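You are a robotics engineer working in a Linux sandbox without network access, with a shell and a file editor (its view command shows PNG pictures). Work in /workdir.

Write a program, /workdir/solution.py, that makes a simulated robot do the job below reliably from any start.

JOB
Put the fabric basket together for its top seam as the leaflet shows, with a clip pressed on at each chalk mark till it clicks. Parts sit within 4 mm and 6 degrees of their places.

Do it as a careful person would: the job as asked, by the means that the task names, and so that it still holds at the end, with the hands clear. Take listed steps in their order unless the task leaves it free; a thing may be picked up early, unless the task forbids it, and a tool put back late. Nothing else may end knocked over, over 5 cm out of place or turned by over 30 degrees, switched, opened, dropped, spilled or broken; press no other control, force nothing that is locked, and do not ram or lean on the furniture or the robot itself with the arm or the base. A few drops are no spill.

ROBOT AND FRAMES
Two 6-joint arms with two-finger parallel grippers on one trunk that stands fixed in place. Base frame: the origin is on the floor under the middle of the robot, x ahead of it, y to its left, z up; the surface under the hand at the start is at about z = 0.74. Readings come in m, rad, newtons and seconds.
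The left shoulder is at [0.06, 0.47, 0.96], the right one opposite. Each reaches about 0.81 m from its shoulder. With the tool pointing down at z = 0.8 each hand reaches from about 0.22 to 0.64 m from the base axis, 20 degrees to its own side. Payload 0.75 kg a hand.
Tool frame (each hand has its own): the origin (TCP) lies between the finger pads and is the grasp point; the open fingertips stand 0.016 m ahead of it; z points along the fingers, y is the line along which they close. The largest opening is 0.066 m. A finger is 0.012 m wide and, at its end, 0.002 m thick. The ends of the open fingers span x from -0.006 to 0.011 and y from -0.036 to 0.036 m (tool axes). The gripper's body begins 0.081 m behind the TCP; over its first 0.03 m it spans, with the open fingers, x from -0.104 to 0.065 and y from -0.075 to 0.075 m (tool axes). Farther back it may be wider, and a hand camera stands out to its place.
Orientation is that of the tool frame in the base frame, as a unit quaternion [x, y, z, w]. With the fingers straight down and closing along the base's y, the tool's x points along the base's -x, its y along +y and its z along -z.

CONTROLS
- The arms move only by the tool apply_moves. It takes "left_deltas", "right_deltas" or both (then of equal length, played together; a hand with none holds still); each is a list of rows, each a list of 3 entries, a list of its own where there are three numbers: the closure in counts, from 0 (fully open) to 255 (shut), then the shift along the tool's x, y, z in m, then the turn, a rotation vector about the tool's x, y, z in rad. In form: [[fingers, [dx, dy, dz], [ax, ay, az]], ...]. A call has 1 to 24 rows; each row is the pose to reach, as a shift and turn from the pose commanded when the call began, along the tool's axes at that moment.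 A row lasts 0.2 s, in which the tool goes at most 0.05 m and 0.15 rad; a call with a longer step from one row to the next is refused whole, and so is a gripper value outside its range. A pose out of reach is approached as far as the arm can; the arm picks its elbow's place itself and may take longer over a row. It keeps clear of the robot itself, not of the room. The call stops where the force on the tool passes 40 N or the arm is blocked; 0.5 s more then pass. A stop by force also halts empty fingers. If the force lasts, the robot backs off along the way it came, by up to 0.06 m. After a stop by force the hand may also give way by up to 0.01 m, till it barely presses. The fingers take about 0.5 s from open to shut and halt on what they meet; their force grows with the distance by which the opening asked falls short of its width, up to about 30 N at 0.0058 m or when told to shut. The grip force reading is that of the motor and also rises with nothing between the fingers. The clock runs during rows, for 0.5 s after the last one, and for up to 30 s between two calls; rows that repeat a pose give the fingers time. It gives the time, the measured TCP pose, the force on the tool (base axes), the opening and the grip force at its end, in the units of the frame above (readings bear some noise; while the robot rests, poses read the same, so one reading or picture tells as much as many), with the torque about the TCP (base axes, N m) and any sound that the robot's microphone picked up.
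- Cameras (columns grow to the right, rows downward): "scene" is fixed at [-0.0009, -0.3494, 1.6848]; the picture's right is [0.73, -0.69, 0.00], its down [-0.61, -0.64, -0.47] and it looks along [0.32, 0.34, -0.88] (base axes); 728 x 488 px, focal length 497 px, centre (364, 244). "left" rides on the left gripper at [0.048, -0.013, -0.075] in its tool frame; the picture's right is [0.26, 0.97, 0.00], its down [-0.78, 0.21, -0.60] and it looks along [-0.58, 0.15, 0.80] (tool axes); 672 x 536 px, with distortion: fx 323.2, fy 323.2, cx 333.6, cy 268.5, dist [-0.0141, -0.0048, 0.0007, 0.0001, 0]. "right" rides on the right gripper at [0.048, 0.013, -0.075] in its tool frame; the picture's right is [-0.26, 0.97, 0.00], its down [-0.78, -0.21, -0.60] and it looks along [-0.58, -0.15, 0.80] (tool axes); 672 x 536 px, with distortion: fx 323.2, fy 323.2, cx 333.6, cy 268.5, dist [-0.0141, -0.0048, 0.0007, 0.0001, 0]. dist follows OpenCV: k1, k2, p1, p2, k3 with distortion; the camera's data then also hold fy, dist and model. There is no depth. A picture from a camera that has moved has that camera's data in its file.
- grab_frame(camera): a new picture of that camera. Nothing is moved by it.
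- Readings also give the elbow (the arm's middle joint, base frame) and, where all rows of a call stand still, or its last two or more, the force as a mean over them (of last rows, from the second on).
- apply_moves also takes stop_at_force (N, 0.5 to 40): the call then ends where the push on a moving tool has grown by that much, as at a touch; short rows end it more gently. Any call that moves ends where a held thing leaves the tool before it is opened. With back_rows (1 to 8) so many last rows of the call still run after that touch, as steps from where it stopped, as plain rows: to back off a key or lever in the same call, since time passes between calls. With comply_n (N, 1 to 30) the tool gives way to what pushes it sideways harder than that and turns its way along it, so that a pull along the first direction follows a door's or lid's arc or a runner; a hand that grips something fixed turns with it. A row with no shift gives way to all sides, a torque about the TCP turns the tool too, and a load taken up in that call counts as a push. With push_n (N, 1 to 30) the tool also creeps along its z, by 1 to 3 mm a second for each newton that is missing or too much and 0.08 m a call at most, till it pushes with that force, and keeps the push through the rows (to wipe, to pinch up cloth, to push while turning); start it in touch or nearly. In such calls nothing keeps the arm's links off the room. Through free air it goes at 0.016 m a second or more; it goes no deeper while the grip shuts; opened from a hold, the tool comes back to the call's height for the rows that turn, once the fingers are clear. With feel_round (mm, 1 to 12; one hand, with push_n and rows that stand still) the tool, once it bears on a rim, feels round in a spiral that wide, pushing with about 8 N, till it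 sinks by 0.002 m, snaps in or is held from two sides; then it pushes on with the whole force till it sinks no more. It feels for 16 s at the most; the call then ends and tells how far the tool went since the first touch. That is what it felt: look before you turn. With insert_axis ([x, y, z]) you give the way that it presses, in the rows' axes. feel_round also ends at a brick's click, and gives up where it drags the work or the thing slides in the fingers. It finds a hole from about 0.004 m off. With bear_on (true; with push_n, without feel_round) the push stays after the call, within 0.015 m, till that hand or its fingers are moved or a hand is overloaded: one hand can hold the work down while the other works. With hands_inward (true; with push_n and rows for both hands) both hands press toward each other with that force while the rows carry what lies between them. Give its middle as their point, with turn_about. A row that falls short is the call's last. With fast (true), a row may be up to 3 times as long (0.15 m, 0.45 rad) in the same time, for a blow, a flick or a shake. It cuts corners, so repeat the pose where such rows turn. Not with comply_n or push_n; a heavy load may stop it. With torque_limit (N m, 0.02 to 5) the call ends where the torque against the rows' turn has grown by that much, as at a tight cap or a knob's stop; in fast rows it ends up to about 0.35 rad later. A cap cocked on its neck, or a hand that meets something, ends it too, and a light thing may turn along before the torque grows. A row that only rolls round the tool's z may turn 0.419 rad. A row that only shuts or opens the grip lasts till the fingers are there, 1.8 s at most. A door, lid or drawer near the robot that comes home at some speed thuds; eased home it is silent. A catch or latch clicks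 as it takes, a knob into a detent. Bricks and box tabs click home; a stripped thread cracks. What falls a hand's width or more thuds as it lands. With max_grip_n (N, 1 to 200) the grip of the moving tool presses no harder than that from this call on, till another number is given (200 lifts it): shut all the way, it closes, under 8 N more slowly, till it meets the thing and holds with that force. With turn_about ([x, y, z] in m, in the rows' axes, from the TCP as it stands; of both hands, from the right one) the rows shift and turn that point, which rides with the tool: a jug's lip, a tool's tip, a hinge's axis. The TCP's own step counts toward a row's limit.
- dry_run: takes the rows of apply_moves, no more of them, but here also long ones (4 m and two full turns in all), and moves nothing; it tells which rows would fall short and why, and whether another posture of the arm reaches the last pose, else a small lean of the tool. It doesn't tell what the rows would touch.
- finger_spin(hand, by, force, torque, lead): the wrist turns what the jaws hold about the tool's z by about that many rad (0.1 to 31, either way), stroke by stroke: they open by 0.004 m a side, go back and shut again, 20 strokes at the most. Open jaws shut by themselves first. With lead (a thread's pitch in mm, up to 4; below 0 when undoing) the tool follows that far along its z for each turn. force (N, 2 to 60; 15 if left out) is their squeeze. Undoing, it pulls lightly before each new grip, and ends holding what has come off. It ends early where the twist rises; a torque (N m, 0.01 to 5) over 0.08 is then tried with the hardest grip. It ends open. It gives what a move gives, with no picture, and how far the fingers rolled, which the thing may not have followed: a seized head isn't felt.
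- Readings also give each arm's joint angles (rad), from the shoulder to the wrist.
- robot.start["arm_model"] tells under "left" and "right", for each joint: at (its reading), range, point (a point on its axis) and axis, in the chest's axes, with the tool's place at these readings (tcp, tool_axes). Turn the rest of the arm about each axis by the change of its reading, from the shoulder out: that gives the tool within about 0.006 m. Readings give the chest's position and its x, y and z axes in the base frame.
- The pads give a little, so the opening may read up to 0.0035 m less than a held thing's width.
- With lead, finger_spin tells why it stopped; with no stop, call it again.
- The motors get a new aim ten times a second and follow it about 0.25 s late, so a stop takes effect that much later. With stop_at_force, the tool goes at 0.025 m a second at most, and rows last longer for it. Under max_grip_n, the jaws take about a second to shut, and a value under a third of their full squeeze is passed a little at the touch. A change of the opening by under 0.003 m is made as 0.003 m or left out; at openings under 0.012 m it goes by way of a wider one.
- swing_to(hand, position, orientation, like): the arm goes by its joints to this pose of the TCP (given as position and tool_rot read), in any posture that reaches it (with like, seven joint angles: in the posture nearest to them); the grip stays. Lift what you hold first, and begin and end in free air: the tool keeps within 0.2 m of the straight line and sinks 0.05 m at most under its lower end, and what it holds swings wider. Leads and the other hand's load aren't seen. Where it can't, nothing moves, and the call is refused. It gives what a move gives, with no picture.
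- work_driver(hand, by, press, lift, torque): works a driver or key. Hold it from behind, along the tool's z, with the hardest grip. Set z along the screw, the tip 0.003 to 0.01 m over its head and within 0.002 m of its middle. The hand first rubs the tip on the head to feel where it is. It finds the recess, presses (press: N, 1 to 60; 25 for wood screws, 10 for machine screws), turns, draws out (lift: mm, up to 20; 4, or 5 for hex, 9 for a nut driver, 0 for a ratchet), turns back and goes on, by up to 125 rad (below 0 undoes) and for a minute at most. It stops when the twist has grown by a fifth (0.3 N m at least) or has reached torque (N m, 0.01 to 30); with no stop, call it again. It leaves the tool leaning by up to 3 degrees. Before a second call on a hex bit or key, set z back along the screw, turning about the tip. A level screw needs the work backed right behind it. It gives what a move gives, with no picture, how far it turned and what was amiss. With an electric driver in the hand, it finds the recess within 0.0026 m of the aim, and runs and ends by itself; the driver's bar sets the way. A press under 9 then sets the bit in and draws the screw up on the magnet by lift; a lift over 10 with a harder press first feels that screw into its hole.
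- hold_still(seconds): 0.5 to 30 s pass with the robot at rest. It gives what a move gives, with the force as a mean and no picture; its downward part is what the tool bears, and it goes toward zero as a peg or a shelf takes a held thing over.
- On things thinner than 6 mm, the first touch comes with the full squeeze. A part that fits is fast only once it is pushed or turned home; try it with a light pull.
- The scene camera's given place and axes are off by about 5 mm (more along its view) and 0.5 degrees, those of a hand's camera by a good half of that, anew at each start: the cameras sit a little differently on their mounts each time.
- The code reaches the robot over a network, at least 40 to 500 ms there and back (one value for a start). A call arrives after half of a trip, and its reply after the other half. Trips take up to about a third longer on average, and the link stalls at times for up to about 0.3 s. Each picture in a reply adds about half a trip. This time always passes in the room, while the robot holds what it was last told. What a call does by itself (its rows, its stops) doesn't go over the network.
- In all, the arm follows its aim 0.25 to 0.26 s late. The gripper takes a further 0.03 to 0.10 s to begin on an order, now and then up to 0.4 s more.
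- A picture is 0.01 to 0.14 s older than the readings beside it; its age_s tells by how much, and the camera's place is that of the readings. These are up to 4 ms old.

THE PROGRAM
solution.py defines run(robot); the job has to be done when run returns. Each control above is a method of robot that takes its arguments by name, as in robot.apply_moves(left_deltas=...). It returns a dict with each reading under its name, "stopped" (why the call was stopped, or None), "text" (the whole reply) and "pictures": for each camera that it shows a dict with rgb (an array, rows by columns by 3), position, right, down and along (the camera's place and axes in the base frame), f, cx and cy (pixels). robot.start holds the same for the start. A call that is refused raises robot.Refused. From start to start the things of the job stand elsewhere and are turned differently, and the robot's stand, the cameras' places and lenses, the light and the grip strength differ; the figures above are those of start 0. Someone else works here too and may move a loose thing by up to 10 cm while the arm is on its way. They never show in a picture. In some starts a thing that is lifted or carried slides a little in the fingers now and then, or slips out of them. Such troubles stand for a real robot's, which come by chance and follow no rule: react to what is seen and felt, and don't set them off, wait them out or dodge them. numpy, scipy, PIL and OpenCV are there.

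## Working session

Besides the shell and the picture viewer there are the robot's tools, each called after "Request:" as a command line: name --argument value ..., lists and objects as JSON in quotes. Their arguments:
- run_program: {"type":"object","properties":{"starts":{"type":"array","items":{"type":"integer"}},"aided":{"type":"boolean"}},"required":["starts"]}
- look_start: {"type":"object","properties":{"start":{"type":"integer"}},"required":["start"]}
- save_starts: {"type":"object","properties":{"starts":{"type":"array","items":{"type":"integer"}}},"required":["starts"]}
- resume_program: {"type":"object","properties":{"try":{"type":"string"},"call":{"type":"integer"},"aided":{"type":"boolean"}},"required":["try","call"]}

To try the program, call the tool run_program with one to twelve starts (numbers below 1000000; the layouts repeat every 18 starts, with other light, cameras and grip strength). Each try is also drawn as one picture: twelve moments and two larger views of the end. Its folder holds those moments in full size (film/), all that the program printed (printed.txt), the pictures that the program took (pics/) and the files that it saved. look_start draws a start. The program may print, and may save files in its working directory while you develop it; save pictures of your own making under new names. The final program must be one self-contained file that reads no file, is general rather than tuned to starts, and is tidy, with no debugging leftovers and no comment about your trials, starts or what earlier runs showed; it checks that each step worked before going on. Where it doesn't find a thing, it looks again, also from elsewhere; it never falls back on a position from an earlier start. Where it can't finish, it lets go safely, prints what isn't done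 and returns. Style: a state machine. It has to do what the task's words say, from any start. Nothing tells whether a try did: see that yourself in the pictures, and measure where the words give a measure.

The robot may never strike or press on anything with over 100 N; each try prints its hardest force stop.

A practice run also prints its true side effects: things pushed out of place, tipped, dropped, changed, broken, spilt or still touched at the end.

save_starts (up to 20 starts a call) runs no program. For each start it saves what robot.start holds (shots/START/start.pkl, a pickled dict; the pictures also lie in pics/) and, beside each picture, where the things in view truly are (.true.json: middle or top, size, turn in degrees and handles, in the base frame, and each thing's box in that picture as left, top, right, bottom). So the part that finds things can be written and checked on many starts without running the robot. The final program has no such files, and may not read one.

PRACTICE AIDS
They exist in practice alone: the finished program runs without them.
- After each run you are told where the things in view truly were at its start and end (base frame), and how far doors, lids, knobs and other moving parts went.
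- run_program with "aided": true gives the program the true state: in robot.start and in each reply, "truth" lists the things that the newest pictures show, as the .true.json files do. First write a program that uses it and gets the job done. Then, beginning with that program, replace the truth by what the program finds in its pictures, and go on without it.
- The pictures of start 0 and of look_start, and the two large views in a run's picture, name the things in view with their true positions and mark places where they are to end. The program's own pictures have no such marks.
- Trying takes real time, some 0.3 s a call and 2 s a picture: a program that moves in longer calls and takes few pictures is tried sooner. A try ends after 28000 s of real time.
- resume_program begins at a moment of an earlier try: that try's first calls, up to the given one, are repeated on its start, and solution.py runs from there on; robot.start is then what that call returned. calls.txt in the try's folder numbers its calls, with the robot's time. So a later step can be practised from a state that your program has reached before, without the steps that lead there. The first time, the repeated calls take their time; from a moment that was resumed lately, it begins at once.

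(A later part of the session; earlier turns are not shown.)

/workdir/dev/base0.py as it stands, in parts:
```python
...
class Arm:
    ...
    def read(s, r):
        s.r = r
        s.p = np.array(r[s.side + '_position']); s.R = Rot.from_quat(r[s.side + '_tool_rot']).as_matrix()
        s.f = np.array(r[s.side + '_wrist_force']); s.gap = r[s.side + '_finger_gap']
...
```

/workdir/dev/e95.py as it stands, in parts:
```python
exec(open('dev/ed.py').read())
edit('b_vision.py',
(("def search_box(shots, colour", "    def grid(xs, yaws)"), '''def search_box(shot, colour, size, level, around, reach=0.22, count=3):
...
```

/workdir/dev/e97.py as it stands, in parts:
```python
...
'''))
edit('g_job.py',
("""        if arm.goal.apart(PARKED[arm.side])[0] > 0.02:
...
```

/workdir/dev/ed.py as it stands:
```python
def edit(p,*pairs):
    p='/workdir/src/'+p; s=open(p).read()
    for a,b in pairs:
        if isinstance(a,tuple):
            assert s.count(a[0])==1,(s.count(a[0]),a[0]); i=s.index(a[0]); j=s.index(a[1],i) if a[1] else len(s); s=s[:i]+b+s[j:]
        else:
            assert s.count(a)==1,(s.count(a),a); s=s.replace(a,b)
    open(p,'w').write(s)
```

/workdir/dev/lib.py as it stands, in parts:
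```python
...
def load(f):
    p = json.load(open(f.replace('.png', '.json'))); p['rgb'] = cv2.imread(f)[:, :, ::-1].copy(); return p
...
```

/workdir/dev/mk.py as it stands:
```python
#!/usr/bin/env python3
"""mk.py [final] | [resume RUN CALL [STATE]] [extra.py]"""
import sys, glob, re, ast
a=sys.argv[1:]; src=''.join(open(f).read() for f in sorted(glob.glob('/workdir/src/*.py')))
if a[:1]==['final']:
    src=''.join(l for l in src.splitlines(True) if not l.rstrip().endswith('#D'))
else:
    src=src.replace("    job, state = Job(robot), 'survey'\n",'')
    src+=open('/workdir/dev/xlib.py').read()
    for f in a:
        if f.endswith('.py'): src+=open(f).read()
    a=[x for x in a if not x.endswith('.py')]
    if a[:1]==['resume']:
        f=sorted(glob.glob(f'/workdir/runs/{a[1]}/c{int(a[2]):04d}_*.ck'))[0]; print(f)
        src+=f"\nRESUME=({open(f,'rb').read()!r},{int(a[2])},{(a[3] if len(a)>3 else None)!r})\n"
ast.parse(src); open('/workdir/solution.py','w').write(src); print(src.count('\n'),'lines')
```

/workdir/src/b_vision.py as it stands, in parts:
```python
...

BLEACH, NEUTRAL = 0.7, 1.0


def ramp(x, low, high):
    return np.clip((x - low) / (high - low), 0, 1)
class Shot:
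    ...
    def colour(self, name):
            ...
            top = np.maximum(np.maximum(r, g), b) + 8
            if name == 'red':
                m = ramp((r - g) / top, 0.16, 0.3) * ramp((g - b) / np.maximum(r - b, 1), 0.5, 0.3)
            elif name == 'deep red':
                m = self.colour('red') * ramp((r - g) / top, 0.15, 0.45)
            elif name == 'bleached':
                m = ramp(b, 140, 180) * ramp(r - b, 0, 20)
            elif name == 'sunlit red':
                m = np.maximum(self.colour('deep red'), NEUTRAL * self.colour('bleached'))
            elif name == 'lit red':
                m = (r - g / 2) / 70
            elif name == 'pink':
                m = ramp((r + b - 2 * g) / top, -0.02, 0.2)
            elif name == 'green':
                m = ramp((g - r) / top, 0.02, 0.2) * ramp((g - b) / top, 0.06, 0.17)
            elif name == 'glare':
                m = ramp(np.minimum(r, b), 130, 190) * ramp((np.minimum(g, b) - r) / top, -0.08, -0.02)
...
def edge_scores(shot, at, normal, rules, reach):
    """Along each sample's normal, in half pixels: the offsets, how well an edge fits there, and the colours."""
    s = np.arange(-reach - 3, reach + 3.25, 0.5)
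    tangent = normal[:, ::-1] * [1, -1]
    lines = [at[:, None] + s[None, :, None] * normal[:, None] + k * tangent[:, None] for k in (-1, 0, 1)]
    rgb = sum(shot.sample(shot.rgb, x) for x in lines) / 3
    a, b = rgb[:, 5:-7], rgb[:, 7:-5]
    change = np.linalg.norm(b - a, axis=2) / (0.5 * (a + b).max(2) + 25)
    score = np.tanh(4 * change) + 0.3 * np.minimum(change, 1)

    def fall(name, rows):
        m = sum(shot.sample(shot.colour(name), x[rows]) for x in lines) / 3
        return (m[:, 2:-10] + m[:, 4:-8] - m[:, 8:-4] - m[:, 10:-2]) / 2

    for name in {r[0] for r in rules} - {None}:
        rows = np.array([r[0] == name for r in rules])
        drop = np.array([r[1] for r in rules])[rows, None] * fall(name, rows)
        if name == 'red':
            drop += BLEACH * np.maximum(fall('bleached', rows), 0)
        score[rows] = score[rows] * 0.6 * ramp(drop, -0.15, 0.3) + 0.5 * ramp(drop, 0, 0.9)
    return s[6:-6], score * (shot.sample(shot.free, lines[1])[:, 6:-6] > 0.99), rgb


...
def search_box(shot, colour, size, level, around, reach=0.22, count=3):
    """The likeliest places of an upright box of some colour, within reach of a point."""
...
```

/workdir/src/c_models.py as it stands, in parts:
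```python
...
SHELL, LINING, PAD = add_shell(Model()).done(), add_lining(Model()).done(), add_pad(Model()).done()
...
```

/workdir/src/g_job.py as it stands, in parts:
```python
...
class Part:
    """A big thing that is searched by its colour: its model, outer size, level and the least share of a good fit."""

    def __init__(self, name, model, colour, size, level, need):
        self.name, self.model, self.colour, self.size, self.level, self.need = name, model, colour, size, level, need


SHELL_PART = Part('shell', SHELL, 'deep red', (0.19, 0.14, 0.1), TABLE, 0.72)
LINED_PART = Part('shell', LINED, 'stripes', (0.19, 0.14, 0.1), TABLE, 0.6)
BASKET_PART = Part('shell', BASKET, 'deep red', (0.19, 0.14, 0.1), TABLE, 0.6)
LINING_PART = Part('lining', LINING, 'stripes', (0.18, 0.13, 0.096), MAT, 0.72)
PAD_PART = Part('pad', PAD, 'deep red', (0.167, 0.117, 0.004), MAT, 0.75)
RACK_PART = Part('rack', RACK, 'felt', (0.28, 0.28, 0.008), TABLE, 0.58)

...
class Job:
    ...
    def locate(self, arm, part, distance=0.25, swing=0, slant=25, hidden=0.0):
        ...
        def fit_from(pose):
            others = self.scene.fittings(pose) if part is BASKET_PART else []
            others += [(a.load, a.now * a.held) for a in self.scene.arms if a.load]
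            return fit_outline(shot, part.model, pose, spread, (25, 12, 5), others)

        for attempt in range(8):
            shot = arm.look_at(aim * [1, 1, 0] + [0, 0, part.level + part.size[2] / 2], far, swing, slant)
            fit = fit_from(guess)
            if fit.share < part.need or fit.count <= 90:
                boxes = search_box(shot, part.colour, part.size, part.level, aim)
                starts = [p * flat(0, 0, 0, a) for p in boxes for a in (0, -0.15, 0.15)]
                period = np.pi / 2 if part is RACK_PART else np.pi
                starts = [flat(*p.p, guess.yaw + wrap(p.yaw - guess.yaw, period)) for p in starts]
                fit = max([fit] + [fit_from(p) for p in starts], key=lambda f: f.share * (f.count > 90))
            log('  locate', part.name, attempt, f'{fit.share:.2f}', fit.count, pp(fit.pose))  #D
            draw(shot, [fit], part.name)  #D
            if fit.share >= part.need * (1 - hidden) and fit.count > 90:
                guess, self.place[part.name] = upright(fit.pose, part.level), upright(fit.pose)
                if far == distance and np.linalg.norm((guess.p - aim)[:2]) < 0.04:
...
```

```bash
cd /workdir && cat > dev/e100.py <<'EOF'
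exec(open('/workdir/dev/ed.py').read())
edit('b_vision.py',
("BLEACH, NEUTRAL = 0.7, 1.0\n\n\n", "\n"),
("NEUTRAL * self.colour('bleached')", "self.colour('bleached')"),
("BLEACH * np.maximum", "0.7 * np.maximum"))
edit('g_job.py',
('''    """A big thing that is searched by its colour: its model, outer size, level and the least share of a good fit."""

    def __init__(self, name, model, colour, size, level, need):
        self.name, self.model, self.colour, self.size, self.level, self.need = name, model, colour, size, level, need
''','''    """A big thing that is searched by its colours: its model, outer size, level and the least share of a good fit."""

    def __init__(self, name, model, colours, size, level, need):
        self.name, self.model, self.colours, self.size, self.level, self.need = name, model, colours, size, level, need
'''),
("SHELL_PART = Part('shell', SHELL, 'deep red',", "REDS = ['deep red', 'sunlit red']\nSHELL_PART = Part('shell', SHELL, REDS,"),
("LINED, 'stripes',", "LINED, ['stripes'],"),
("BASKET, 'deep red',", "BASKET, REDS,"),
("LINING, 'stripes',", "LINING, ['stripes'],"),
("PAD, 'deep red',", "PAD, REDS,"),
("RACK, 'felt',", "RACK, ['felt'],"),
('''            if fit.share < part.need or fit.count <= 90:
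                boxes = search_box(shot, part.colour, part.size, part.level, aim)
''','''            for colour in part.colours:
                if fit.share >= part.need and fit.count > 90:
                    break
                boxes = search_box(shot, colour, part.size, part.level, aim)
'''))
EOF
python3 dev/e100.py && sed -n 1,12p src/b_vision.py && python3 dev/mk.py && python3 dev/names.py; cat dev/xlib.py
```

```text
# ---------------------------------------------------------------- pictures


def ramp(x, low, high):
    return np.clip((x - low) / (high - low), 0, 1)


class Shot:
    """A picture with its camera model and soft colour classes."""

2278 lines
attr? shot __dict__ 2236
unused run
unused __mul__
unused __call__
unused __getattr__


import pickle, time
np.set_printoptions(precision=2, suppress=True, linewidth=200)
def pp(T): return f"{T.p*1000} yaw {np.degrees(T.yaw):.1f} lean {np.degrees(T.R[:2,2])}"
def pv(T): return f"{T.p*1000} rot {np.degrees(turn_of(T.R))}"
class Counting:
    def __init__(s, robot, n=0): s.r, s.n, s.start, s.Refused, s.last = robot, n, robot.start, robot.Refused, robot.start
    def __getattr__(s, k):
        f = getattr(s.r, k)
        def g(**a):
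            s.n += 1; r = f(**a); s.last = r if 'time_s' in r else s.last
            if 'truth' in r and r.get('pictures'): DEV['truth'] = r['truth']
            if r.get('stopped') or r.get('heard'): log('   ##', r.get('stopped'), r.get('heard'))
            return r
        return g
DEV = {'robot': None, 'truth': [], 'n': 0, 'log': None}
def log(*a):
    if DEV['log'] is None: DEV['log'] = open('log.txt', 'w')
    print(f"[{DEV['robot'].n if DEV['robot'] else 0}]", *a, file=DEV['log'], flush=True)
def draw(shot, fits, name, k=1.5):
    im = cv2.resize(np.clip(shot.rgb[:, :, ::-1], 0, 255).astype(np.uint8), None, fx=k, fy=k, interpolation=cv2.INTER_CUBIC)
    for f in fits:
        if not hasattr(f, 'debug'): continue
        for a, g in zip(f.debug[0], f.debug[2]):
            cv2.circle(im, tuple(((a + 0.5) * k * 16 - 8).astype(int).tolist()), 16, (0, 255, 0) if g else (255, 0, 255), -1, cv2.LINE_AA, 4)
    n = DEV['robot'].n if DEV['robot'] else 0
    cv2.imwrite(f'd{n:04d}_{name}.jpg', im)
    d = dict(shot.__dict__, camera=(shot.camera.p, shot.camera.R), read=None, maps={}, rgb=cv2.imencode('.png', np.clip(shot.rgb, 0, 255).astype(np.uint8))[1], free=cv2.imencode('.png', shot.free.astype(np.uint8))[1])
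    d = {k: v for k, v in d.items() if not isinstance(v, Pose)}
    pickle.dump((d, [(f.pose.p, f.pose.R) for f in fits]), open(f'd{n:04d}_{name}.pkl', 'wb'))
def tell(*names):
    for t in DEV['truth']:
        if any(n in t['name'] for n in names): log('   TRUE', t['name'], t['centre'], t['yaw'], t['tilt'], t['foot_top_z'])
def true_clip(pose):
    c=[t for t in DEV['truth'] if 'clip' in t['name']]
    if not c: return ''
    t=min(c,key=lambda t:np.linalg.norm(t['centre']-pose([0,0,0.0165]))); return f"true {t['tilt']} {np.round((t['centre']-pose([0,0,0.0165]))*1000)}"
def freeze(x):
    if isinstance(x, Scene) and DEV.get('in_scene'): return ('@s',)
    for k, v in globals().items():
        if v is x and k.isupper() and not isinstance(x, (int, float, str, bool, type(None), tuple, np.ndarray)): return ('@g', k)
    if isinstance(x, Counting): return ('@r',)
    if isinstance(x, Shot): return None
    if type(x) is list and x and isinstance(x[0], np.ndarray) and x[0].ndim == 3: return ('@l', [None] * 7)
    if type(x) is dict: return ('@d', [(freeze(k), freeze(v)) for k, v in x.items()])
    if type(x) in (list, tuple): return ('@l' if type(x) is list else '@t', [freeze(v) for v in x])
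    if type(x).__name__ in globals() and hasattr(x, '__dict__') and type(x).__module__ == Pose.__module__: return ('@o', type(x).__name__, {k: freeze(v) for k, v in x.__dict__.items() if k not in ('reply', 'debug')})
    return x
def thaw(x):
    if type(x) is not tuple: return x
    if x[0] == '@g': return globals()[x[1]]
    if x[0] == '@r': return DEV['robot']
    if x[0] == '@s': return None
    if x[0] == '@d': return {thaw(k): thaw(v) for k, v in x[1]}
    if x[0] in ('@l', '@t'): return (list if x[0] == '@l' else tuple)(thaw(v) for v in x[1])
    o = object.__new__(globals()[x[1]]); o.__dict__.update({k: thaw(v) for k, v in x[2].items()}); return o
def checkpoint(job, state):
    log('STATE', state, f"t={DEV['robot'].last.get('time_s',0):.0f}")
    pickle.dump(DEV.get('moves'), open('moves.pkl', 'wb'))
    DEV['in_scene'] = True; sc = freeze({k: v for k, v in job.scene.__dict__.items() if k != 'arms'})
    pickle.dump(((freeze(job), sc), state), open(f"c{DEV['robot'].n:04d}_{state}.ck", 'wb'))
RESUME = None
def dev_job(robot):
    if not RESUME:
        DEV['robot'] = Counting(robot); return Job(DEV['robot']), 'survey'
    DEV['robot'] = Counting(robot, RESUME[1]); j, state = pickle.loads(RESUME[0]); job = thaw(j[0])
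    job.scene = object.__new__(Scene); job.scene.__dict__.update(thaw(j[1])); job.scene.arms = [job.left, job.right]; job.left.scene = job.right.scene = job.scene; job.place = job.scene.place
    for a in (job.left, job.right): a.heard=''; a.take(robot.start); a.__dict__.setdefault('glimpses', [None] * 7)
    job.__dict__.setdefault('tried', [])
    return job, RESUME[2] or state
```

```bash
cd /workdir && ls shots | wc -l && cat > dev/t_light.py <<'EOF'
import json,glob,cv2,numpy as np,os
rows=[]
for d in glob.glob('shots/*'):
    s=int(d.split('/')[1])
    r=[s]
    for c in ('scene','left','right'):
        im=cv2.imread(f'{d}/pics/000_{c}.png')
        r+= [im.mean(), (im.min(2)>235).mean()]
    # shell
    im=cv2.imread(f'{d}/pics/000_scene.png').astype(float)
    t=[t for t in json.load(open(f'{d}/pics/000_scene.true.json'))['things'] if 'shell' in t['name']]
    if t:
        k=[k for k in t[0] if 'box' in k][0]
        l,tp,rr,b=[int(x) for x in t[0][k]]
        p=im[tp:b,l:rr]; r.append(np.percentile(p[...,2][(p[...,2]-p[...,1])>40],95) if ((p[...,2]-p[...,1])>40).any() else 0)
    else: r.append(-1)
    rows.append(r)
rows=np.array(rows); np.set_printoptions(precision=2,suppress=True,linewidth=200)
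print(len(rows))
print(rows[np.argsort(-(rows[:,2]+rows[:,4]+rows[:,6]))][:15])
print(rows[np.argsort(rows[:,3]+rows[:,5])][:6])
EOF
python3 dev/t_light.py; python3 - <<'EOF'
import cv2,glob
for f in glob.glob('/workdir/runs/058_start6443/pics/000_*.png'):
    im=cv2.imread(f); print(f, im.mean(), (im.min(2)>235).mean())
EOF
```

```text
39
39
[[ 56.   139.89   0.03 136.39   0.1  153.69   0.09 252.  ]
 [  4.   152.23   0.05 130.42   0.09 135.53   0.04 245.  ]
 [  8.   127.24   0.03 129.73   0.15 128.34   0.   249.  ]
 [362.   138.53   0.02 114.47   0.   156.48   0.16 251.  ]
 [  5.   141.38   0.05 122.89   0.08 133.23   0.02 251.  ]
 [236.   147.82   0.12 111.79   0.   133.41   0.03 255.  ]
 [128.   120.78   0.01  94.09   0.06 130.3    0.09 226.  ]
 [ 12.   128.06   0.03 110.74   0.09 116.14   0.02 243.  ]
 [200.   130.68   0.   122.44   0.06 142.34   0.08 215.  ]
 [218.   127.99   0.01 118.69   0.05 142.32   0.08 219.  ]
 [272.   125.76   0.03 106.52   0.05 129.75   0.05 246.  ]
 [254.   136.2    0.07 121.09   0.06 103.58   0.   254.  ]
 [ 11.   109.41   0.   110.58   0.   152.21   0.13 225.  ]
 [  1.   118.65   0.04  95.33   0.02 131.53   0.07 229.  ]
 [  2.   135.91   0.04 135.24   0.08 111.24   0.   255.  ]]
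[[308.   106.97   0.02  87.94   0.   122.19   0.03 245.  ]
 [  6.   108.46   0.02 105.01   0.02 106.87   0.   224.  ]
 [  0.   124.71   0.06 100.01   0.05 118.91   0.   255.  ]
 [ 13.   128.35   0.01  97.77   0.   121.79   0.   241.  ]
 [  3.   108.43   0.03 103.04   0.05 116.86   0.01 250.  ]
 [ 17.   123.42   0.03  94.09   0.   125.96   0.02 237.  ]]
/workdir/runs/058_start6443/pics/000_scene.png 135.08388785053745 0.09000911997838228
/workdir/runs/058_start6443/pics/000_left.png 111.76208244491826 0.0
/workdir/runs/058_start6443/pics/000_right.png 136.69126373341626 0.04968738894811656
```

Request:
run_program --starts '[6443,6367,7002,7021,7040,7059,7078,7097,7116,7135,7154,7173]'

```text
start 6443: the program ran to its end; ended at 1516 s after 666 calls; force stops 0; side effects: none; picture: runs/062_start6443/film.png
truly, at the start (base frame, m): basket shell middle [0.485, 0.048, 0.79], turned -86.0 degrees; striped lining middle [0.562, 0.321, 0.796], turned -86.0 degrees; base pad middle [0.381, 0.315, 0.765], turned -88.0 degrees; long stiffener middle [0.573, -0.198, 0.794], turned -90.0 degrees; short stiffener middle [0.572, -0.35, 0.777], turned -90.0 degrees; basket handle middle [0.469, -0.188, 0.8], turned -90.0 degrees; long stiffener middle [0.523, -0.198, 0.794], turned -90.0 degrees; short stiffener middle [0.522, -0.35, 0.777], turned -90.0 degrees; basket handle middle [0.469, -0.332, 0.8], turned -90.0 degrees; binding clip middle [0.423, -0.09, 0.756], turned -5.0 degrees; binding clip middle [0.409, -0.23, 0.769], turned -90.0 degrees; binding clip middle [0.409, -0.29, 0.769], turned -90.0 degrees; binding clip middle [0.409, -0.35, 0.769], turned -90.0 degrees; binding clip middle [0.332, -0.121, 0.764], turned -142.0 degrees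; binding clip middle [0.39, -0.161, 0.764], turned 41.0 degrees; binding clip middle [0.286, -0.263, 0.747], turned 120.0 degrees
truly, at the end (base frame, m): basket shell middle [0.443, -0.517, 0.79], turned -1.0 degrees; striped lining middle [0.443, -0.516, 0.792], turned -1.0 degrees; base pad middle [0.445, -0.515, 0.765], turned -1.0 degrees; long stiffener middle [0.441, -0.582, 0.79], turned 179.0 degrees; short stiffener middle [0.353, -0.515, 0.773], turned -91.0 degrees; basket handle middle [0.352, -0.515, 0.854], turned -91.0 degrees; long stiffener middle [0.444, -0.452, 0.79], turned -1.0 degrees; basket handle middle [0.532, -0.519, 0.854], turned -91.0 degrees; binding clip middle [0.508, -0.453, 0.838], turned 178.0 degrees; binding clip middle [0.382, -0.45, 0.838], turned 178.0 degrees; binding clip middle [0.463, -0.582, 0.838], turned -2.0 degrees; binding clip middle [0.379, -0.581, 0.838], turned -2.0 degrees; binding clip middle [0.466, -0.452, 0.838], turned 178.0 degrees; binding clip middle [0.424, -0.451, 0.838], turned -2.0 degrees; binding clip middle [0.505, -0.583, 0.838], turned 179.0 degrees; binding clip middle [0.421, -0.581, 0.838], turned -1.0 degrees
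Setback in lower_pad: it does not go in
Setback in lower_sheet: the handle has missed its gap
Setback in take_clip: there is no clip at this spot
Setback in take_clip: there is no clip at this spot
Setback in take_clip: there is no room to take this clip

start 6367: the program ran to its end; ended at 1348 s after 632 calls; force stops 0; side effects: none; picture: runs/062_start6367/film.png
truly, at the start (base frame, m): basket shell middle [0.445, 0.053, 0.79], turned -98.0 degrees; striped lining middle [0.557, 0.411, 0.796], turned 9.0 degrees; base pad middle [0.373, 0.385, 0.765], turned -96.0 degrees; long stiffener middle [0.573, -0.198, 0.794], turned -90.0 degrees; short stiffener middle [0.572, -0.35, 0.777], turned -90.0 degrees; basket handle middle [0.469, -0.188, 0.8], turned -90.0 degrees; long stiffener middle [0.523, -0.198, 0.794], turned -90.0 degrees; short stiffener middle [0.522, -0.35, 0.777], turned -90.0 degrees; basket handle middle [0.469, -0.332, 0.8], turned -90.0 degrees; binding clip middle [0.372, -0.136, 0.764], turned 142.0 degrees; binding clip middle [0.436, -0.202, 0.764], turned -77.0 degrees; binding clip middle [0.409, -0.29, 0.769], turned -90.0 degrees; binding clip middle [0.349, -0.443, 0.747], turned -76.0 degrees; binding clip middle [0.328, -0.127, 0.764], turned -141.0 degrees; binding clip middle [0.325, -0.242, 0.764], turned 32.0 degrees; binding clip middle [0.288, -0.312, 0.749], turned -86.0 degrees
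truly, at the end (base frame, m): basket shell middle [0.516, -0.526, 0.79], turned 176.0 degrees; striped lining middle [0.516, -0.525, 0.792], turned 175.0 degrees; base pad middle [0.514, -0.526, 0.765], turned -4.0 degrees; long stiffener middle [0.511, -0.591, 0.79], turned 175.0 degrees; short stiffener middle [0.426, -0.518, 0.773], turned -95.0 degrees; basket handle middle [0.426, -0.517, 0.854], turned -95.0 degrees; long stiffener middle [0.52, -0.461, 0.79], turned -4.0 degrees; basket handle middle [0.607, -0.533, 0.854], turned -95.0 degrees; binding clip middle [0.542, -0.462, 0.838], turned -4.0 degrees; binding clip middle [0.459, -0.456, 0.838], turned 176.0 degrees; binding clip middle [0.532, -0.592, 0.838], turned -5.0 degrees; binding clip middle [0.448, -0.586, 0.838], turned 175.0 degrees; binding clip middle [0.584, -0.466, 0.838], turned 175.0 degrees; binding clip middle [0.5, -0.459, 0.838], turned -4.0 degrees; binding clip middle [0.574, -0.596, 0.838], turned -4.0 degrees; binding clip middle [0.49, -0.589, 0.838], turned 175.0 degrees

start 7002: the program ran to its end; ended at 1111 s after 570 calls; force stops 0; side effects: none; picture: runs/062_start7002/film.png
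truly, at the start (base frame, m): basket shell middle [0.435, 0.065, 0.79], turned -92.0 degrees; striped lining middle [0.47, 0.367, 0.796], turned -99.0 degrees; base pad middle [0.322, 0.39, 0.765], turned -99.0 degrees; long stiffener middle [0.523, -0.148, 0.794], turned -90.0 degrees; short stiffener middle [0.522, -0.3, 0.777], turned -90.0 degrees; basket handle middle [0.419, -0.138, 0.8], turned -90.0 degrees; long stiffener middle [0.473, -0.148, 0.794], turned -90.0 degrees; short stiffener middle [0.472, -0.3, 0.777], turned -90.0 degrees; basket handle middle [0.419, -0.282, 0.8], turned -90.0 degrees; binding clip middle [0.325, 0.012, 0.749], turned -173.0 degrees; binding clip middle [0.335, -0.157, 0.764], turned 87.0 degrees; binding clip middle [0.359, -0.24, 0.769], turned -90.0 degrees; binding clip middle [0.367, -0.354, 0.764], turned 47.0 degrees; binding clip middle [0.245, -0.09, 0.756], turned -21.0 degrees; binding clip middle [0.25, -0.223, 0.756], turned 94.0 degrees; binding clip middle [0.279, -0.244, 0.764], turned -5.0 degrees
truly, at the end (base frame, m): basket shell middle [0.454, -0.469, 0.79], turned 178.0 degrees; striped lining middle [0.455, -0.469, 0.792], turned 178.0 degrees; base pad middle [0.454, -0.469, 0.765], turned 178.0 degrees; long stiffener middle [0.453, -0.534, 0.79], turned 178.0 degrees; short stiffener middle [0.365, -0.466, 0.773], turned -92.0 degrees; basket handle middle [0.366, -0.465, 0.854], turned -92.0 degrees; long stiffener middle [0.457, -0.404, 0.79], turned -2.0 degrees; basket handle middle [0.545, -0.471, 0.854], turned -92.0 degrees; binding clip middle [0.52, -0.406, 0.838], turned 178.0 degrees; binding clip middle [0.436, -0.403, 0.838], turned -2.0 degrees; binding clip middle [0.473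, -0.535, 0.838], turned 178.0 degrees; binding clip middle [0.478, -0.405, 0.838], turned 178.0 degrees; binding clip middle [0.394, -0.402, 0.838], turned -1.0 degrees; binding clip middle [0.515, -0.536, 0.838], turned -2.0 degrees; binding clip middle [0.431, -0.533, 0.838], turned 178.0 degrees; basket parts board middle [0.397, 0.378, 0.744], turned -99.0 degrees

start 7021: the program ran to its end; ended at 1274 s after 670 calls; force stops 0; side effects: none; picture: runs/062_start7021/film.png
truly, at the start (base frame, m): basket shell middle [0.415, 0.081, 0.79], turned -77.0 degrees; striped lining middle [0.517, 0.458, 0.796], turned 120.0 degrees; base pad middle [0.334, 0.374, 0.765], turned -89.0 degrees; long stiffener middle [0.523, -0.148, 0.794], turned -90.0 degrees; short stiffener middle [0.522, -0.3, 0.777], turned -90.0 degrees; basket handle middle [0.419, -0.138, 0.8], turned -90.0 degrees; long stiffener middle [0.473, -0.148, 0.794], turned -90.0 degrees; short stiffener middle [0.472, -0.3, 0.777], turned -90.0 degrees; basket handle middle [0.419, -0.282, 0.8], turned -90.0 degrees; binding clip middle [0.391, -0.085, 0.764], turned 34.0 degrees; binding clip middle [0.359, -0.18, 0.769], turned -90.0 degrees; binding clip middle [0.359, -0.24, 0.769], turned -90.0 degrees; binding clip middle [0.386, -0.314, 0.764], turned 15.0 degrees; binding clip middle [0.338, -0.126, 0.764], turned -26.0 degrees; binding clip middle [0.317, -0.21, 0.764], turned -76.0 degrees; binding clip middle [0.299, -0.24, 0.769], turned -90.0 degrees
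truly, at the end (base frame, m): basket shell middle [0.512, -0.466, 0.79], turned -2.0 degrees; striped lining middle [0.512, -0.466, 0.792], turned -2.0 degrees; base pad middle [0.513, -0.467, 0.765], turned -2.0 degrees; long stiffener middle [0.509, -0.532, 0.79], turned 178.0 degrees; basket handle middle [0.423, -0.463, 0.854], turned -92.0 degrees; long stiffener middle [0.514, -0.401, 0.79], turned -2.0 degrees; basket handle middle [0.603, -0.469, 0.854], turned -92.0 degrees; binding clip middle [0.577, -0.403, 0.838], turned -2.0 degrees; binding clip middle [0.493, -0.401, 0.838], turned 178.0 degrees; binding clip middle [0.531, -0.532, 0.838], turned 177.0 degrees; binding clip middle [0.489, -0.531, 0.838], turned -3.0 degrees; binding clip middle [0.535, -0.402, 0.838], turned -2.0 degrees; binding clip middle [0.451, -0.399, 0.838], turned 178.0 degrees; binding clip middle [0.573, -0.533, 0.838], turned 178.0 degrees; binding clip middle [0.447, -0.529, 0.838], turned 178.0 degrees; basket parts board middle [0.41, 0.375, 0.744], turned -89.0 degrees
Setback in check_insert: the pad sat too high
Setback in lower_sheet: the short stiffener has missed its gap
Setback in lower_sheet: the handle has missed its gap
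Setback in lower_sheet: the handle has missed its gap
Setback in lower_sheet: the handle has missed its gap

start 7040: the program ran to its end; ended at 1126 s after 566 calls; force stops 0; side effects: none; picture: runs/062_start7040/film.png
truly, at the start (base frame, m): basket shell middle [0.48, 0.038, 0.79], turned -73.0 degrees; striped lining middle [0.566, 0.418, 0.796], turned 138.0 degrees; base pad middle [0.379, 0.324, 0.765], turned -88.0 degrees; long stiffener middle [0.573, -0.198, 0.794], turned -90.0 degrees; short stiffener middle [0.572, -0.35, 0.777], turned -90.0 degrees; basket handle middle [0.469, -0.188, 0.8], turned -90.0 degrees; long stiffener middle [0.523, -0.198, 0.794], turned -90.0 degrees; short stiffener middle [0.522, -0.35, 0.777], turned -90.0 degrees; basket handle middle [0.469, -0.332, 0.8], turned -90.0 degrees; binding clip middle [0.38, -0.143, 0.764], turned -95.0 degrees; binding clip middle [0.409, -0.23, 0.769], turned -90.0 degrees; binding clip middle [0.409, -0.29, 0.769], turned -90.0 degrees; binding clip middle [0.375, -0.361, 0.764], turned 151.0 degrees; binding clip middle [0.322, -0.127, 0.764], turned 158.0 degrees; binding clip middle [0.319, -0.228, 0.764], turned -168.0 degrees; binding clip middle [0.292, -0.294, 0.749], turned -92.0 degrees
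truly, at the end (base frame, m): basket shell middle [0.444, -0.518, 0.79], turned -1.0 degrees; striped lining middle [0.444, -0.517, 0.792], turned 179.0 degrees; base pad middle [0.444, -0.518, 0.765], turned -1.0 degrees; long stiffener middle [0.444, -0.583, 0.79], turned 179.0 degrees; short stiffener middle [0.355, -0.517, 0.773], turned -91.0 degrees; basket handle middle [0.353, -0.516, 0.854], turned -91.0 degrees; long stiffener middle [0.446, -0.452, 0.79], turned -1.0 degrees; basket handle middle [0.535, -0.518, 0.854], turned -91.0 degrees; binding clip middle [0.466, -0.453, 0.838], turned 180.0 degrees; binding clip middle [0.382, -0.452, 0.838], turned 179.0 degrees; binding clip middle [0.465, -0.583, 0.838], turned -1.0 degrees; binding clip middle [0.508, -0.453, 0.838], turned 179.0 degrees; binding clip middle [0.424, -0.452, 0.838], turned 179.0 degrees; binding clip middle [0.507, -0.583, 0.838], turned 180.0 degrees; basket parts board middle [0.455, 0.326, 0.744], turned -88.0 degrees; basket parts board middle [0.452, -0.26, 0.756], turned -90.0 degrees

start 7059: the program ran to its end; ended at 1245 s after 620 calls; force stops 0; side effects: none; picture: runs/062_start7059/film.png
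truly, at the start (base frame, m): basket shell middle [0.44, 0.083, 0.79], turned -84.0 degrees; striped lining middle [0.49, 0.365, 0.796], turned -94.0 degrees; base pad middle [0.301, 0.312, 0.765], turned -103.0 degrees; long stiffener middle [0.523, -0.148, 0.794], turned -90.0 degrees; short stiffener middle [0.522, -0.3, 0.777], turned -90.0 degrees; basket handle middle [0.419, -0.138, 0.8], turned -90.0 degrees; long stiffener middle [0.473, -0.148, 0.794], turned -90.0 degrees; short stiffener middle [0.472, -0.3, 0.777], turned -90.0 degrees; basket handle middle [0.419, -0.282, 0.8], turned -90.0 degrees; binding clip middle [0.433, -0.039, 0.747], turned -86.0 degrees; binding clip middle [0.376, -0.163, 0.764], turned 92.0 degrees; binding clip middle [0.359, -0.24, 0.769], turned -90.0 degrees; binding clip middle [0.393, -0.305, 0.764], turned -20.0 degrees; binding clip middle [0.296, -0.015, 0.747], turned 164.0 degrees; binding clip middle [0.325, -0.196, 0.764], turned 14.0 degrees; binding clip middle [0.279, -0.213, 0.764], turned -127.0 degrees
truly, at the end (base frame, m): basket shell middle [0.454, -0.467, 0.79], turned 179.0 degrees; striped lining middle [0.454, -0.467, 0.792], turned 179.0 degrees; base pad middle [0.455, -0.467, 0.765], turned 179.0 degrees; long stiffener middle [0.454, -0.532, 0.79], turned 179.0 degrees; basket handle middle [0.364, -0.466, 0.854], turned -91.0 degrees; long stiffener middle [0.455, -0.402, 0.79], turned -1.0 degrees; basket handle middle [0.543, -0.467, 0.854], turned -91.0 degrees; binding clip middle [0.433, -0.402, 0.838], turned -1.0 degrees; binding clip middle [0.474, -0.533, 0.838], turned -1.0 degrees; binding clip middle [0.39, -0.532, 0.838], turned 179.0 degrees; binding clip middle [0.475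, -0.402, 0.838], turned -1.0 degrees; binding clip middle [0.516, -0.533, 0.838], turned -1.0 degrees; binding clip middle [0.391, -0.402, 0.838], turned -1.0 degrees; binding clip middle [0.432, -0.532, 0.838], turned 180.0 degrees; basket parts board middle [0.416, 0.37, 0.744], turned -94.0 degrees; basket parts board middle [0.406, -0.21, 0.756], turned -90.0 degrees
Setback in take_clip: there is no clip at this spot
Setback in take_clip: there is no room to take this clip
Setback in take_clip: there is no room to take this clip
Setback in take_clip: there is no room to take this clip
Setback in take_clip: there is no room to take this clip
Setback in take_clip: there is no room to take this clip
Setback in take_clip: there is no room to take this clip
Setback in take_clip: there is no room to take this clip
Setback in take_clip: there is no room to take this clip
Setback in take_clip: there is no room to take this clip
Not done: clip

start 7078: the program ran to its end; ended at 1092 s after 553 calls; force stops 0; side effects: none; picture: runs/062_start7078/film.png
truly, at the start (base frame, m): basket shell middle [0.496, 0.075, 0.79], turned -76.0 degrees; striped lining middle [0.571, 0.364, 0.796], turned -93.0 degrees; base pad middle [0.422, 0.372, 0.765], turned -93.0 degrees; long stiffener middle [0.623, -0.148, 0.794], turned -90.0 degrees; short stiffener middle [0.622, -0.3, 0.777], turned -90.0 degrees; basket handle middle [0.519, -0.138, 0.8], turned -90.0 degrees; long stiffener middle [0.573, -0.148, 0.794], turned -90.0 degrees; short stiffener middle [0.572, -0.3, 0.777], turned -90.0 degrees; basket handle middle [0.519, -0.282, 0.8], turned -90.0 degrees; binding clip middle [0.46, -0.078, 0.764], turned -126.0 degrees; binding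 clip middle [0.459, -0.18, 0.769], turned -90.0 degrees; binding clip middle [0.459, -0.24, 0.769], turned -90.0 degrees; binding clip middle [0.439, -0.27, 0.764], turned -6.0 degrees; binding clip middle [0.333, -0.074, 0.756], turned -166.0 degrees; binding clip middle [0.419, -0.15, 0.764], turned 92.0 degrees; binding clip middle [0.376, -0.198, 0.764], turned -93.0 degrees
truly, at the end (base frame, m): basket shell middle [0.461, -0.469, 0.79], turned -180.0 degrees; striped lining middle [0.461, -0.469, 0.792], turned -180.0 degrees; base pad middle [0.46, -0.47, 0.765], turned 0.0 degrees; long stiffener middle [0.462, -0.533, 0.79], turned 0.0 degrees; basket handle middle [0.373, -0.469, 0.854], turned 90.0 degrees; long stiffener middle [0.461, -0.404, 0.79], turned 0.0 degrees; basket handle middle [0.552, -0.468, 0.854], turned -90.0 degrees; binding clip middle [0.482, -0.404, 0.838], turned -180.0 degrees; binding clip middle [0.524, -0.534, 0.838], turned 0.0 degrees; binding clip middle [0.482, -0.534, 0.838], turned 179.0 degrees; binding clip middle [0.398, -0.534, 0.838], turned -180.0 degrees; binding clip middle [0.524, -0.404, 0.838], turned -180.0 degrees; binding clip middle [0.44, -0.404, 0.838], turned 1.0 degrees; binding clip middle [0.398, -0.404, 0.838], turned 180.0 degrees; binding clip middle [0.44, -0.534, 0.838], turned -180.0 degrees; basket parts board middle [0.497, 0.368, 0.744], turned -93.0 degrees

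start 7097: the program ran to its end; ended at 1419 s after 647 calls; force stops 0; side effects: none; picture: runs/062_start7097/film.png
truly, at the start (base frame, m): basket shell middle [0.488, 0.072, 0.79], turned -96.0 degrees; striped lining middle [0.579, 0.353, 0.796], turned -70.0 degrees; base pad middle [0.415, 0.352, 0.765], turned -89.0 degrees; long stiffener middle [0.623, -0.148, 0.794], turned -90.0 degrees; short stiffener middle [0.622, -0.3, 0.777], turned -90.0 degrees; basket handle middle [0.519, -0.138, 0.8], turned -90.0 degrees; long stiffener middle [0.573, -0.148, 0.794], turned -90.0 degrees; short stiffener middle [0.572, -0.3, 0.777], turned -90.0 degrees; basket handle middle [0.519, -0.282, 0.8], turned -90.0 degrees; binding clip middle [0.419, -0.041, 0.749], turned -8.0 degrees; binding clip middle [0.415, -0.158, 0.764], turned 161.0 degrees; binding clip middle [0.459, -0.24, 0.769], turned -90.0 degrees; binding clip middle [0.4, -0.346, 0.764], turned 162.0 degrees; binding clip middle [0.344, -0.044, 0.756], turned -108.0 degrees; binding clip middle [0.339, -0.182, 0.756], turned 92.0 degrees; binding clip middle [0.38, -0.206, 0.764], turned -1.0 degrees
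truly, at the end (base frame, m): basket shell middle [0.437, -0.469, 0.79], turned 180.0 degrees; striped lining middle [0.436, -0.469, 0.792], turned 180.0 degrees; base pad middle [0.436, -0.469, 0.765], turned 0.0 degrees; long stiffener middle [0.437, -0.535, 0.79], turned 0.0 degrees; basket handle middle [0.346, -0.468, 0.854], turned 90.0 degrees; long stiffener middle [0.437, -0.404, 0.79], turned 0.0 degrees; basket handle middle [0.525, -0.468, 0.854], turned -90.0 degrees; binding clip middle [0.458, -0.404, 0.838], turned 0.0 degrees; binding clip middle [0.416, -0.404, 0.838], turned 0.0 degrees; binding clip middle [0.458, -0.534, 0.838], turned 180.0 degrees; binding clip middle [0.5, -0.404, 0.838], turned 179.0 degrees; binding clip middle [0.374, -0.404, 0.838], turned 0.0 degrees; binding clip middle [0.5, -0.535, 0.838], turned 0.0 degrees; binding clip middle [0.416, -0.534, 0.838], turned 179.0 degrees; basket parts board middle [0.491, 0.353, 0.744], turned -89.0 degrees; basket parts board middle [0.506, -0.21, 0.756], turned -90.0 degrees
Setback in check_insert: the pad sat too high

start 7116: the program ran to its end; ended at 1017 s after 454 calls; force stops 0; side effects: none; picture: runs/062_start7116/film.png
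truly, at the start (base frame, m): basket shell middle [0.507, 0.08, 0.79], turned -90.0 degrees; striped lining middle [0.582, 0.353, 0.796], turned -88.0 degrees; base pad middle [0.415, 0.32, 0.765], turned -88.0 degrees; long stiffener middle [0.623, -0.148, 0.794], turned -90.0 degrees; short stiffener middle [0.622, -0.3, 0.777], turned -90.0 degrees; basket handle middle [0.519, -0.138, 0.8], turned -90.0 degrees; long stiffener middle [0.573, -0.148, 0.794], turned -90.0 degrees; short stiffener middle [0.572, -0.3, 0.777], turned -90.0 degrees; basket handle middle [0.519, -0.282, 0.8], turned -90.0 degrees; binding clip middle [0.51, -0.043, 0.756], turned -77.0 degrees; binding clip middle [0.48, -0.132, 0.764], turned -97.0 degrees; binding clip middle [0.459, -0.24, 0.769], turned -90.0 degrees; binding clip middle [0.436, -0.31, 0.764], turned 20.0 degrees; binding clip middle [0.43, -0.019, 0.748], turned 3.0 degrees; binding clip middle [0.343, -0.172, 0.749], turned -60.0 degrees; binding clip middle [0.366, -0.219, 0.764], turned 135.0 degrees
truly, at the end (base frame, m): basket shell middle [0.441, -0.473, 0.79], turned 178.0 degrees; striped lining middle [0.441, -0.473, 0.792], turned 178.0 degrees; base pad middle [0.44, -0.472, 0.765], turned -2.0 degrees; long stiffener middle [0.62, -0.107, 0.794], turned -90.0 degrees; short stiffener middle [0.622, -0.3, 0.777], turned -90.0 degrees; basket handle middle [0.518, -0.138, 0.8], turned -90.0 degrees; long stiffener middle [0.443, -0.408, 0.79], turned -2.0 degrees; short stiffener middle [0.572, -0.3, 0.777], turned -90.0 degrees; basket handle middle [0.519, -0.282, 0.8], turned -90.0 degrees; binding clip middle [0.51, -0.043, 0.756], turned -77.0 degrees; binding clip middle [0.479, -0.132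, 0.764], turned -97.0 degrees; binding clip middle [0.458, -0.24, 0.769], turned -90.0 degrees; binding clip middle [0.435, -0.31, 0.764], turned 20.0 degrees; binding clip middle [0.428, -0.018, 0.749], turned 5.0 degrees; binding clip middle [0.343, -0.172, 0.749], turned -60.0 degrees; binding clip middle [0.327, -0.228, 0.756], turned 44.0 degrees
Setback in take_insert: the lining is no longer there
Setback in lower_sheet: the long stiffener has missed its gap
Setback in lower_sheet: the long stiffener has missed its gap
Setback in lower_sheet: the long stiffener has missed its gap
Setback in lower_sheet: the long stiffener has missed its gap
Setback in lower_sheet: the long stiffener has missed its gap
Setback in lower_sheet: the long stiffener has missed its gap
Setback in lower_sheet: the long stiffener has missed its gap
Setback in lower_sheet: the long stiffener has missed its gap
Setback in lower_sheet: the long stiffener has missed its gap
Not done: long stiffener, short stiffener, short stiffener, handle, handle, clip, clip, clip, clip, clip, clip, clip, clip

start 7135: the program ran to its end; ended at 1036 s after 559 calls; force stops 0; side effects: none; picture: runs/062_start7135/film.png
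truly, at the start (base frame, m): basket shell middle [0.428, 0.07, 0.79], turned -85.0 degrees; striped lining middle [0.475, 0.358, 0.796], turned -97.0 degrees; base pad middle [0.326, 0.375, 0.765], turned -97.0 degrees; long stiffener middle [0.523, -0.148, 0.794], turned -90.0 degrees; short stiffener middle [0.522, -0.3, 0.777], turned -90.0 degrees; basket handle middle [0.419, -0.138, 0.8], turned -90.0 degrees; long stiffener middle [0.473, -0.148, 0.794], turned -90.0 degrees; short stiffener middle [0.472, -0.3, 0.777], turned -90.0 degrees; basket handle middle [0.419, -0.282, 0.8], turned -90.0 degrees; binding clip middle [0.359, -0.12, 0.769], turned -90.0 degrees; binding clip middle [0.338, -0.159, 0.764], turned -159.0 degrees; binding clip middle [0.359, -0.24, 0.769], turned -90.0 degrees; binding clip middle [0.327, -0.346, 0.764], turned -47.0 degrees; binding clip middle [0.299, -0.12, 0.769], turned -90.0 degrees; binding clip middle [0.277, -0.205, 0.764], turned 118.0 degrees; binding clip middle [0.299, -0.24, 0.769], turned -90.0 degrees
truly, at the end (base frame, m): basket shell middle [0.476, -0.47, 0.79], turned 179.0 degrees; striped lining middle [0.476, -0.47, 0.792], turned 179.0 degrees; base pad middle [0.477, -0.47, 0.765], turned 179.0 degrees; long stiffener middle [0.476, -0.535, 0.79], turned 179.0 degrees; basket handle middle [0.387, -0.467, 0.854], turned -91.0 degrees; long stiffener middle [0.477, -0.405, 0.79], turned -1.0 degrees; basket handle middle [0.567, -0.472, 0.854], turned -91.0 degrees; binding clip middle [0.498, -0.405, 0.838], turned -1.0 degrees; binding clip middle [0.456, -0.404, 0.838], turned -1.0 degrees; binding clip middle [0.496, -0.535, 0.838], turned 179.0 degrees; binding clip middle [0.454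, -0.534, 0.838], turned 178.0 degrees; binding clip middle [0.54, -0.406, 0.838], turned 178.0 degrees; binding clip middle [0.415, -0.403, 0.838], turned 179.0 degrees; binding clip middle [0.538, -0.536, 0.838], turned 179.0 degrees; binding clip middle [0.412, -0.533, 0.838], turned -1.0 degrees; basket parts board middle [0.401, 0.366, 0.744], turned -97.0 degrees
Setback in check_insert: the pad sat too high

start 7154: the program ran to its end; ended at 1210 s after 586 calls; force stops 0; side effects: none; picture: runs/062_start7154/film.png
truly, at the start (base frame, m): basket shell middle [0.435, 0.094, 0.79], turned -72.0 degrees; striped lining middle [0.519, 0.454, 0.796], turned 77.0 degrees; base pad middle [0.331, 0.37, 0.765], turned -90.0 degrees; long stiffener middle [0.521, -0.148, 0.794], turned -90.0 degrees; short stiffener middle [0.522, -0.3, 0.777], turned -90.0 degrees; basket handle middle [0.419, -0.138, 0.8], turned -90.0 degrees; long stiffener middle [0.471, -0.148, 0.794], turned -90.0 degrees; short stiffener middle [0.472, -0.3, 0.777], turned -90.0 degrees; basket handle middle [0.419, -0.282, 0.8], turned -90.0 degrees; binding clip middle [0.379, -0.068, 0.764], turned 139.0 degrees; binding clip middle [0.343, -0.174, 0.764], turned 75.0 degrees; binding clip middle [0.359, -0.24, 0.769], turned -90.0 degrees; binding clip middle [0.393, -0.342, 0.764], turned 18.0 degrees; binding clip middle [0.248, -0.077, 0.756], turned -175.0 degrees; binding clip middle [0.282, -0.139, 0.764], turned -35.0 degrees; binding clip middle [0.282, -0.3, 0.764], turned -69.0 degrees
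truly, at the end (base frame, m): basket shell middle [0.47, -0.471, 0.79], turned 0.0 degrees; striped lining middle [0.47, -0.47, 0.792], turned 180.0 degrees; base pad middle [0.469, -0.471, 0.765], turned 179.0 degrees; long stiffener middle [0.47, -0.535, 0.79], turned 180.0 degrees; basket handle middle [0.381, -0.47, 0.854], turned -90.0 degrees; long stiffener middle [0.47, -0.405, 0.79], turned 0.0 degrees; basket handle middle [0.559, -0.471, 0.854], turned -90.0 degrees; binding clip middle [0.491, -0.406, 0.838], turned 179.0 degrees; binding clip middle [0.407, -0.405, 0.838], turned 180.0 degrees; binding clip middle [0.49, -0.536, 0.838], turned 180.0 degrees; binding clip middle [0.406, -0.535, 0.838], turned 0.0 degrees; binding clip middle [0.533, -0.406, 0.838], turned 179.0 degrees; binding clip middle [0.449, -0.405, 0.838], turned -1.0 degrees; binding clip middle [0.532, -0.536, 0.838], turned -180.0 degrees; binding clip middle [0.448, -0.536, 0.838], turned 180.0 degrees; basket parts board middle [0.407, 0.37, 0.744], turned -90.0 degrees
Setback in take_insert: the grip has missed

start 7173: the program ran to its end; ended at 1005 s after 552 calls; force stops 0; side effects: none; picture: runs/062_start7173/film.png
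truly, at the start (base frame, m): basket shell middle [0.463, 0.027, 0.79], turned -116.0 degrees; striped lining middle [0.518, 0.317, 0.796], turned -95.0 degrees; base pad middle [0.369, 0.329, 0.765], turned -95.0 degrees; long stiffener middle [0.573, -0.198, 0.794], turned -90.0 degrees; short stiffener middle [0.572, -0.35, 0.777], turned -90.0 degrees; basket handle middle [0.469, -0.188, 0.8], turned -90.0 degrees; long stiffener middle [0.523, -0.198, 0.794], turned -90.0 degrees; short stiffener middle [0.522, -0.35, 0.777], turned -90.0 degrees; basket handle middle [0.469, -0.332, 0.8], turned -90.0 degrees; binding clip middle [0.443, -0.162, 0.764], turned 172.0 degrees; binding clip middle [0.39, -0.253, 0.764], turned -162.0 degrees; binding clip middle [0.409, -0.29, 0.769], turned -90.0 degrees; binding clip middle [0.394, -0.359, 0.764], turned -43.0 degrees; binding clip middle [0.291, -0.162, 0.756], turned -22.0 degrees; binding clip middle [0.299, -0.273, 0.756], turned 156.0 degrees; binding clip middle [0.368, -0.319, 0.764], turned -168.0 degrees
truly, at the end (base frame, m): basket shell middle [0.442, -0.519, 0.79], turned -179.0 degrees; striped lining middle [0.442, -0.519, 0.792], turned -180.0 degrees; base pad middle [0.44, -0.517, 0.765], turned -180.0 degrees; long stiffener middle [0.443, -0.584, 0.79], turned -179.0 degrees; short stiffener middle [0.352, -0.519, 0.773], turned -90.0 degrees; basket handle middle [0.351, -0.519, 0.854], turned -90.0 degrees; long stiffener middle [0.442, -0.454, 0.79], turned 1.0 degrees; short stiffener middle [0.532, -0.517, 0.773], turned -90.0 degrees; basket handle middle [0.531, -0.517, 0.854], turned -89.0 degrees; binding clip middle [0.462, -0.453, 0.838], turned -179.0 degrees; binding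 clip middle [0.378, -0.454, 0.838], turned 1.0 degrees; binding clip middle [0.505, -0.583, 0.838], turned -179.0 degrees; binding clip middle [0.421, -0.584, 0.838], turned -180.0 degrees; binding clip middle [0.504, -0.453, 0.838], turned -180.0 degrees; binding clip middle [0.42, -0.454, 0.838], turned 1.0 degrees; binding clip middle [0.463, -0.583, 0.838], turned -180.0 degrees
Setback in take_insert: the grip has missed
```

```bash
cd /workdir && cat dev/l.sh; grep -n "STATE\|SETBACK" runs/062_start7116/log.txt | cut -c1-110 | sed -n 1,60p
```

```text
#!/bin/bash
# l.sh RUN A B [grep -v pattern]
awk -v a=$2 -v b=$3 '{n=substr($1,2)+0} n>=a && n<=b' /workdir/runs/$1/log.txt | grep -v "${4:-stroke}" | sed 's/  */ /g; s/\[ /[/g' | cut -c1-${W:-150}
3:[0] STATE survey t=0
33:[24] STATE take_insert t=58
39:[31] SETBACK in take_insert: the lining is no longer there
40:[31] STATE recover t=72
41:[32] STATE take_insert t=75
48:[44] STATE put_insert t=99
57:[50] STATE lower_lining t=112
61:[57] STATE check_insert t=127
64:[59] STATE take_insert t=130
71:[70] STATE put_insert t=159
78:[77] STATE lower_pad t=178
83:[84] STATE check_insert t=199
86:[87] STATE find_clips t=207
97:[108] STATE choose_bench t=249
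99:[108] STATE take_clip t=249
110:[121] STATE press_clip t=282
111:[121] STATE rest_clip t=282
117:[128] STATE choose_bench t=298
119:[128] STATE take_basket t=298
125:[138] STATE put_basket t=324
135:[152] STATE take_sheet t=360
143:[163] STATE put_sheet t=391
157:[175] STATE lower_sheet t=417
167:[188] STATE check_sheet t=441
168:[189] STATE take_sheet t=441
174:[197] STATE put_sheet t=462
194:[214] STATE lower_sheet t=498
202:[226] SETBACK in lower_sheet: the long stiffener has missed its gap
203:[226] STATE recover t=528
204:[228] STATE put_sheet t=531
216:[237] STATE lower_sheet t=548
238:[262] SETBACK in lower_sheet: the long stiffener has missed its gap
239:[262] STATE recover t=598
240:[263] STATE put_sheet t=601
252:[272] STATE lower_sheet t=618
260:[284] SETBACK in lower_sheet: the long stiffener has missed its gap
261:[284] STATE recover t=647
262:[285] STATE find_basket t=650
264:[287] STATE put_sheet t=653
281:[300] STATE lower_sheet t=679
289:[312] SETBACK in lower_sheet: the long stiffener has missed its gap
290:[312] STATE recover t=708
291:[313] STATE put_sheet t=710
301:[320] STATE lower_sheet t=723
309:[332] SETBACK in lower_sheet: the long stiffener has missed its gap
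310:[332] STATE recover t=752
311:[333] STATE put_sheet t=754
323:[342] STATE lower_sheet t=771
332:[355] SETBACK in lower_sheet: the long stiffener has missed its gap
333:[355] STATE recover t=802
334:[356] STATE find_basket t=805
336:[358] STATE put_sheet t=808
351:[370] STATE lower_sheet t=833
362:[385] SETBACK in lower_sheet: the long stiffener has missed its gap
363:[385] STATE recover t=868
364:[386] STATE put_sheet t=870
383:[401] STATE lower_sheet t=899
391:[413] SETBACK in lower_sheet: the long stiffener has missed its gap
392:[413] STATE recover t=928
393:[414] STATE put_sheet t=931
```

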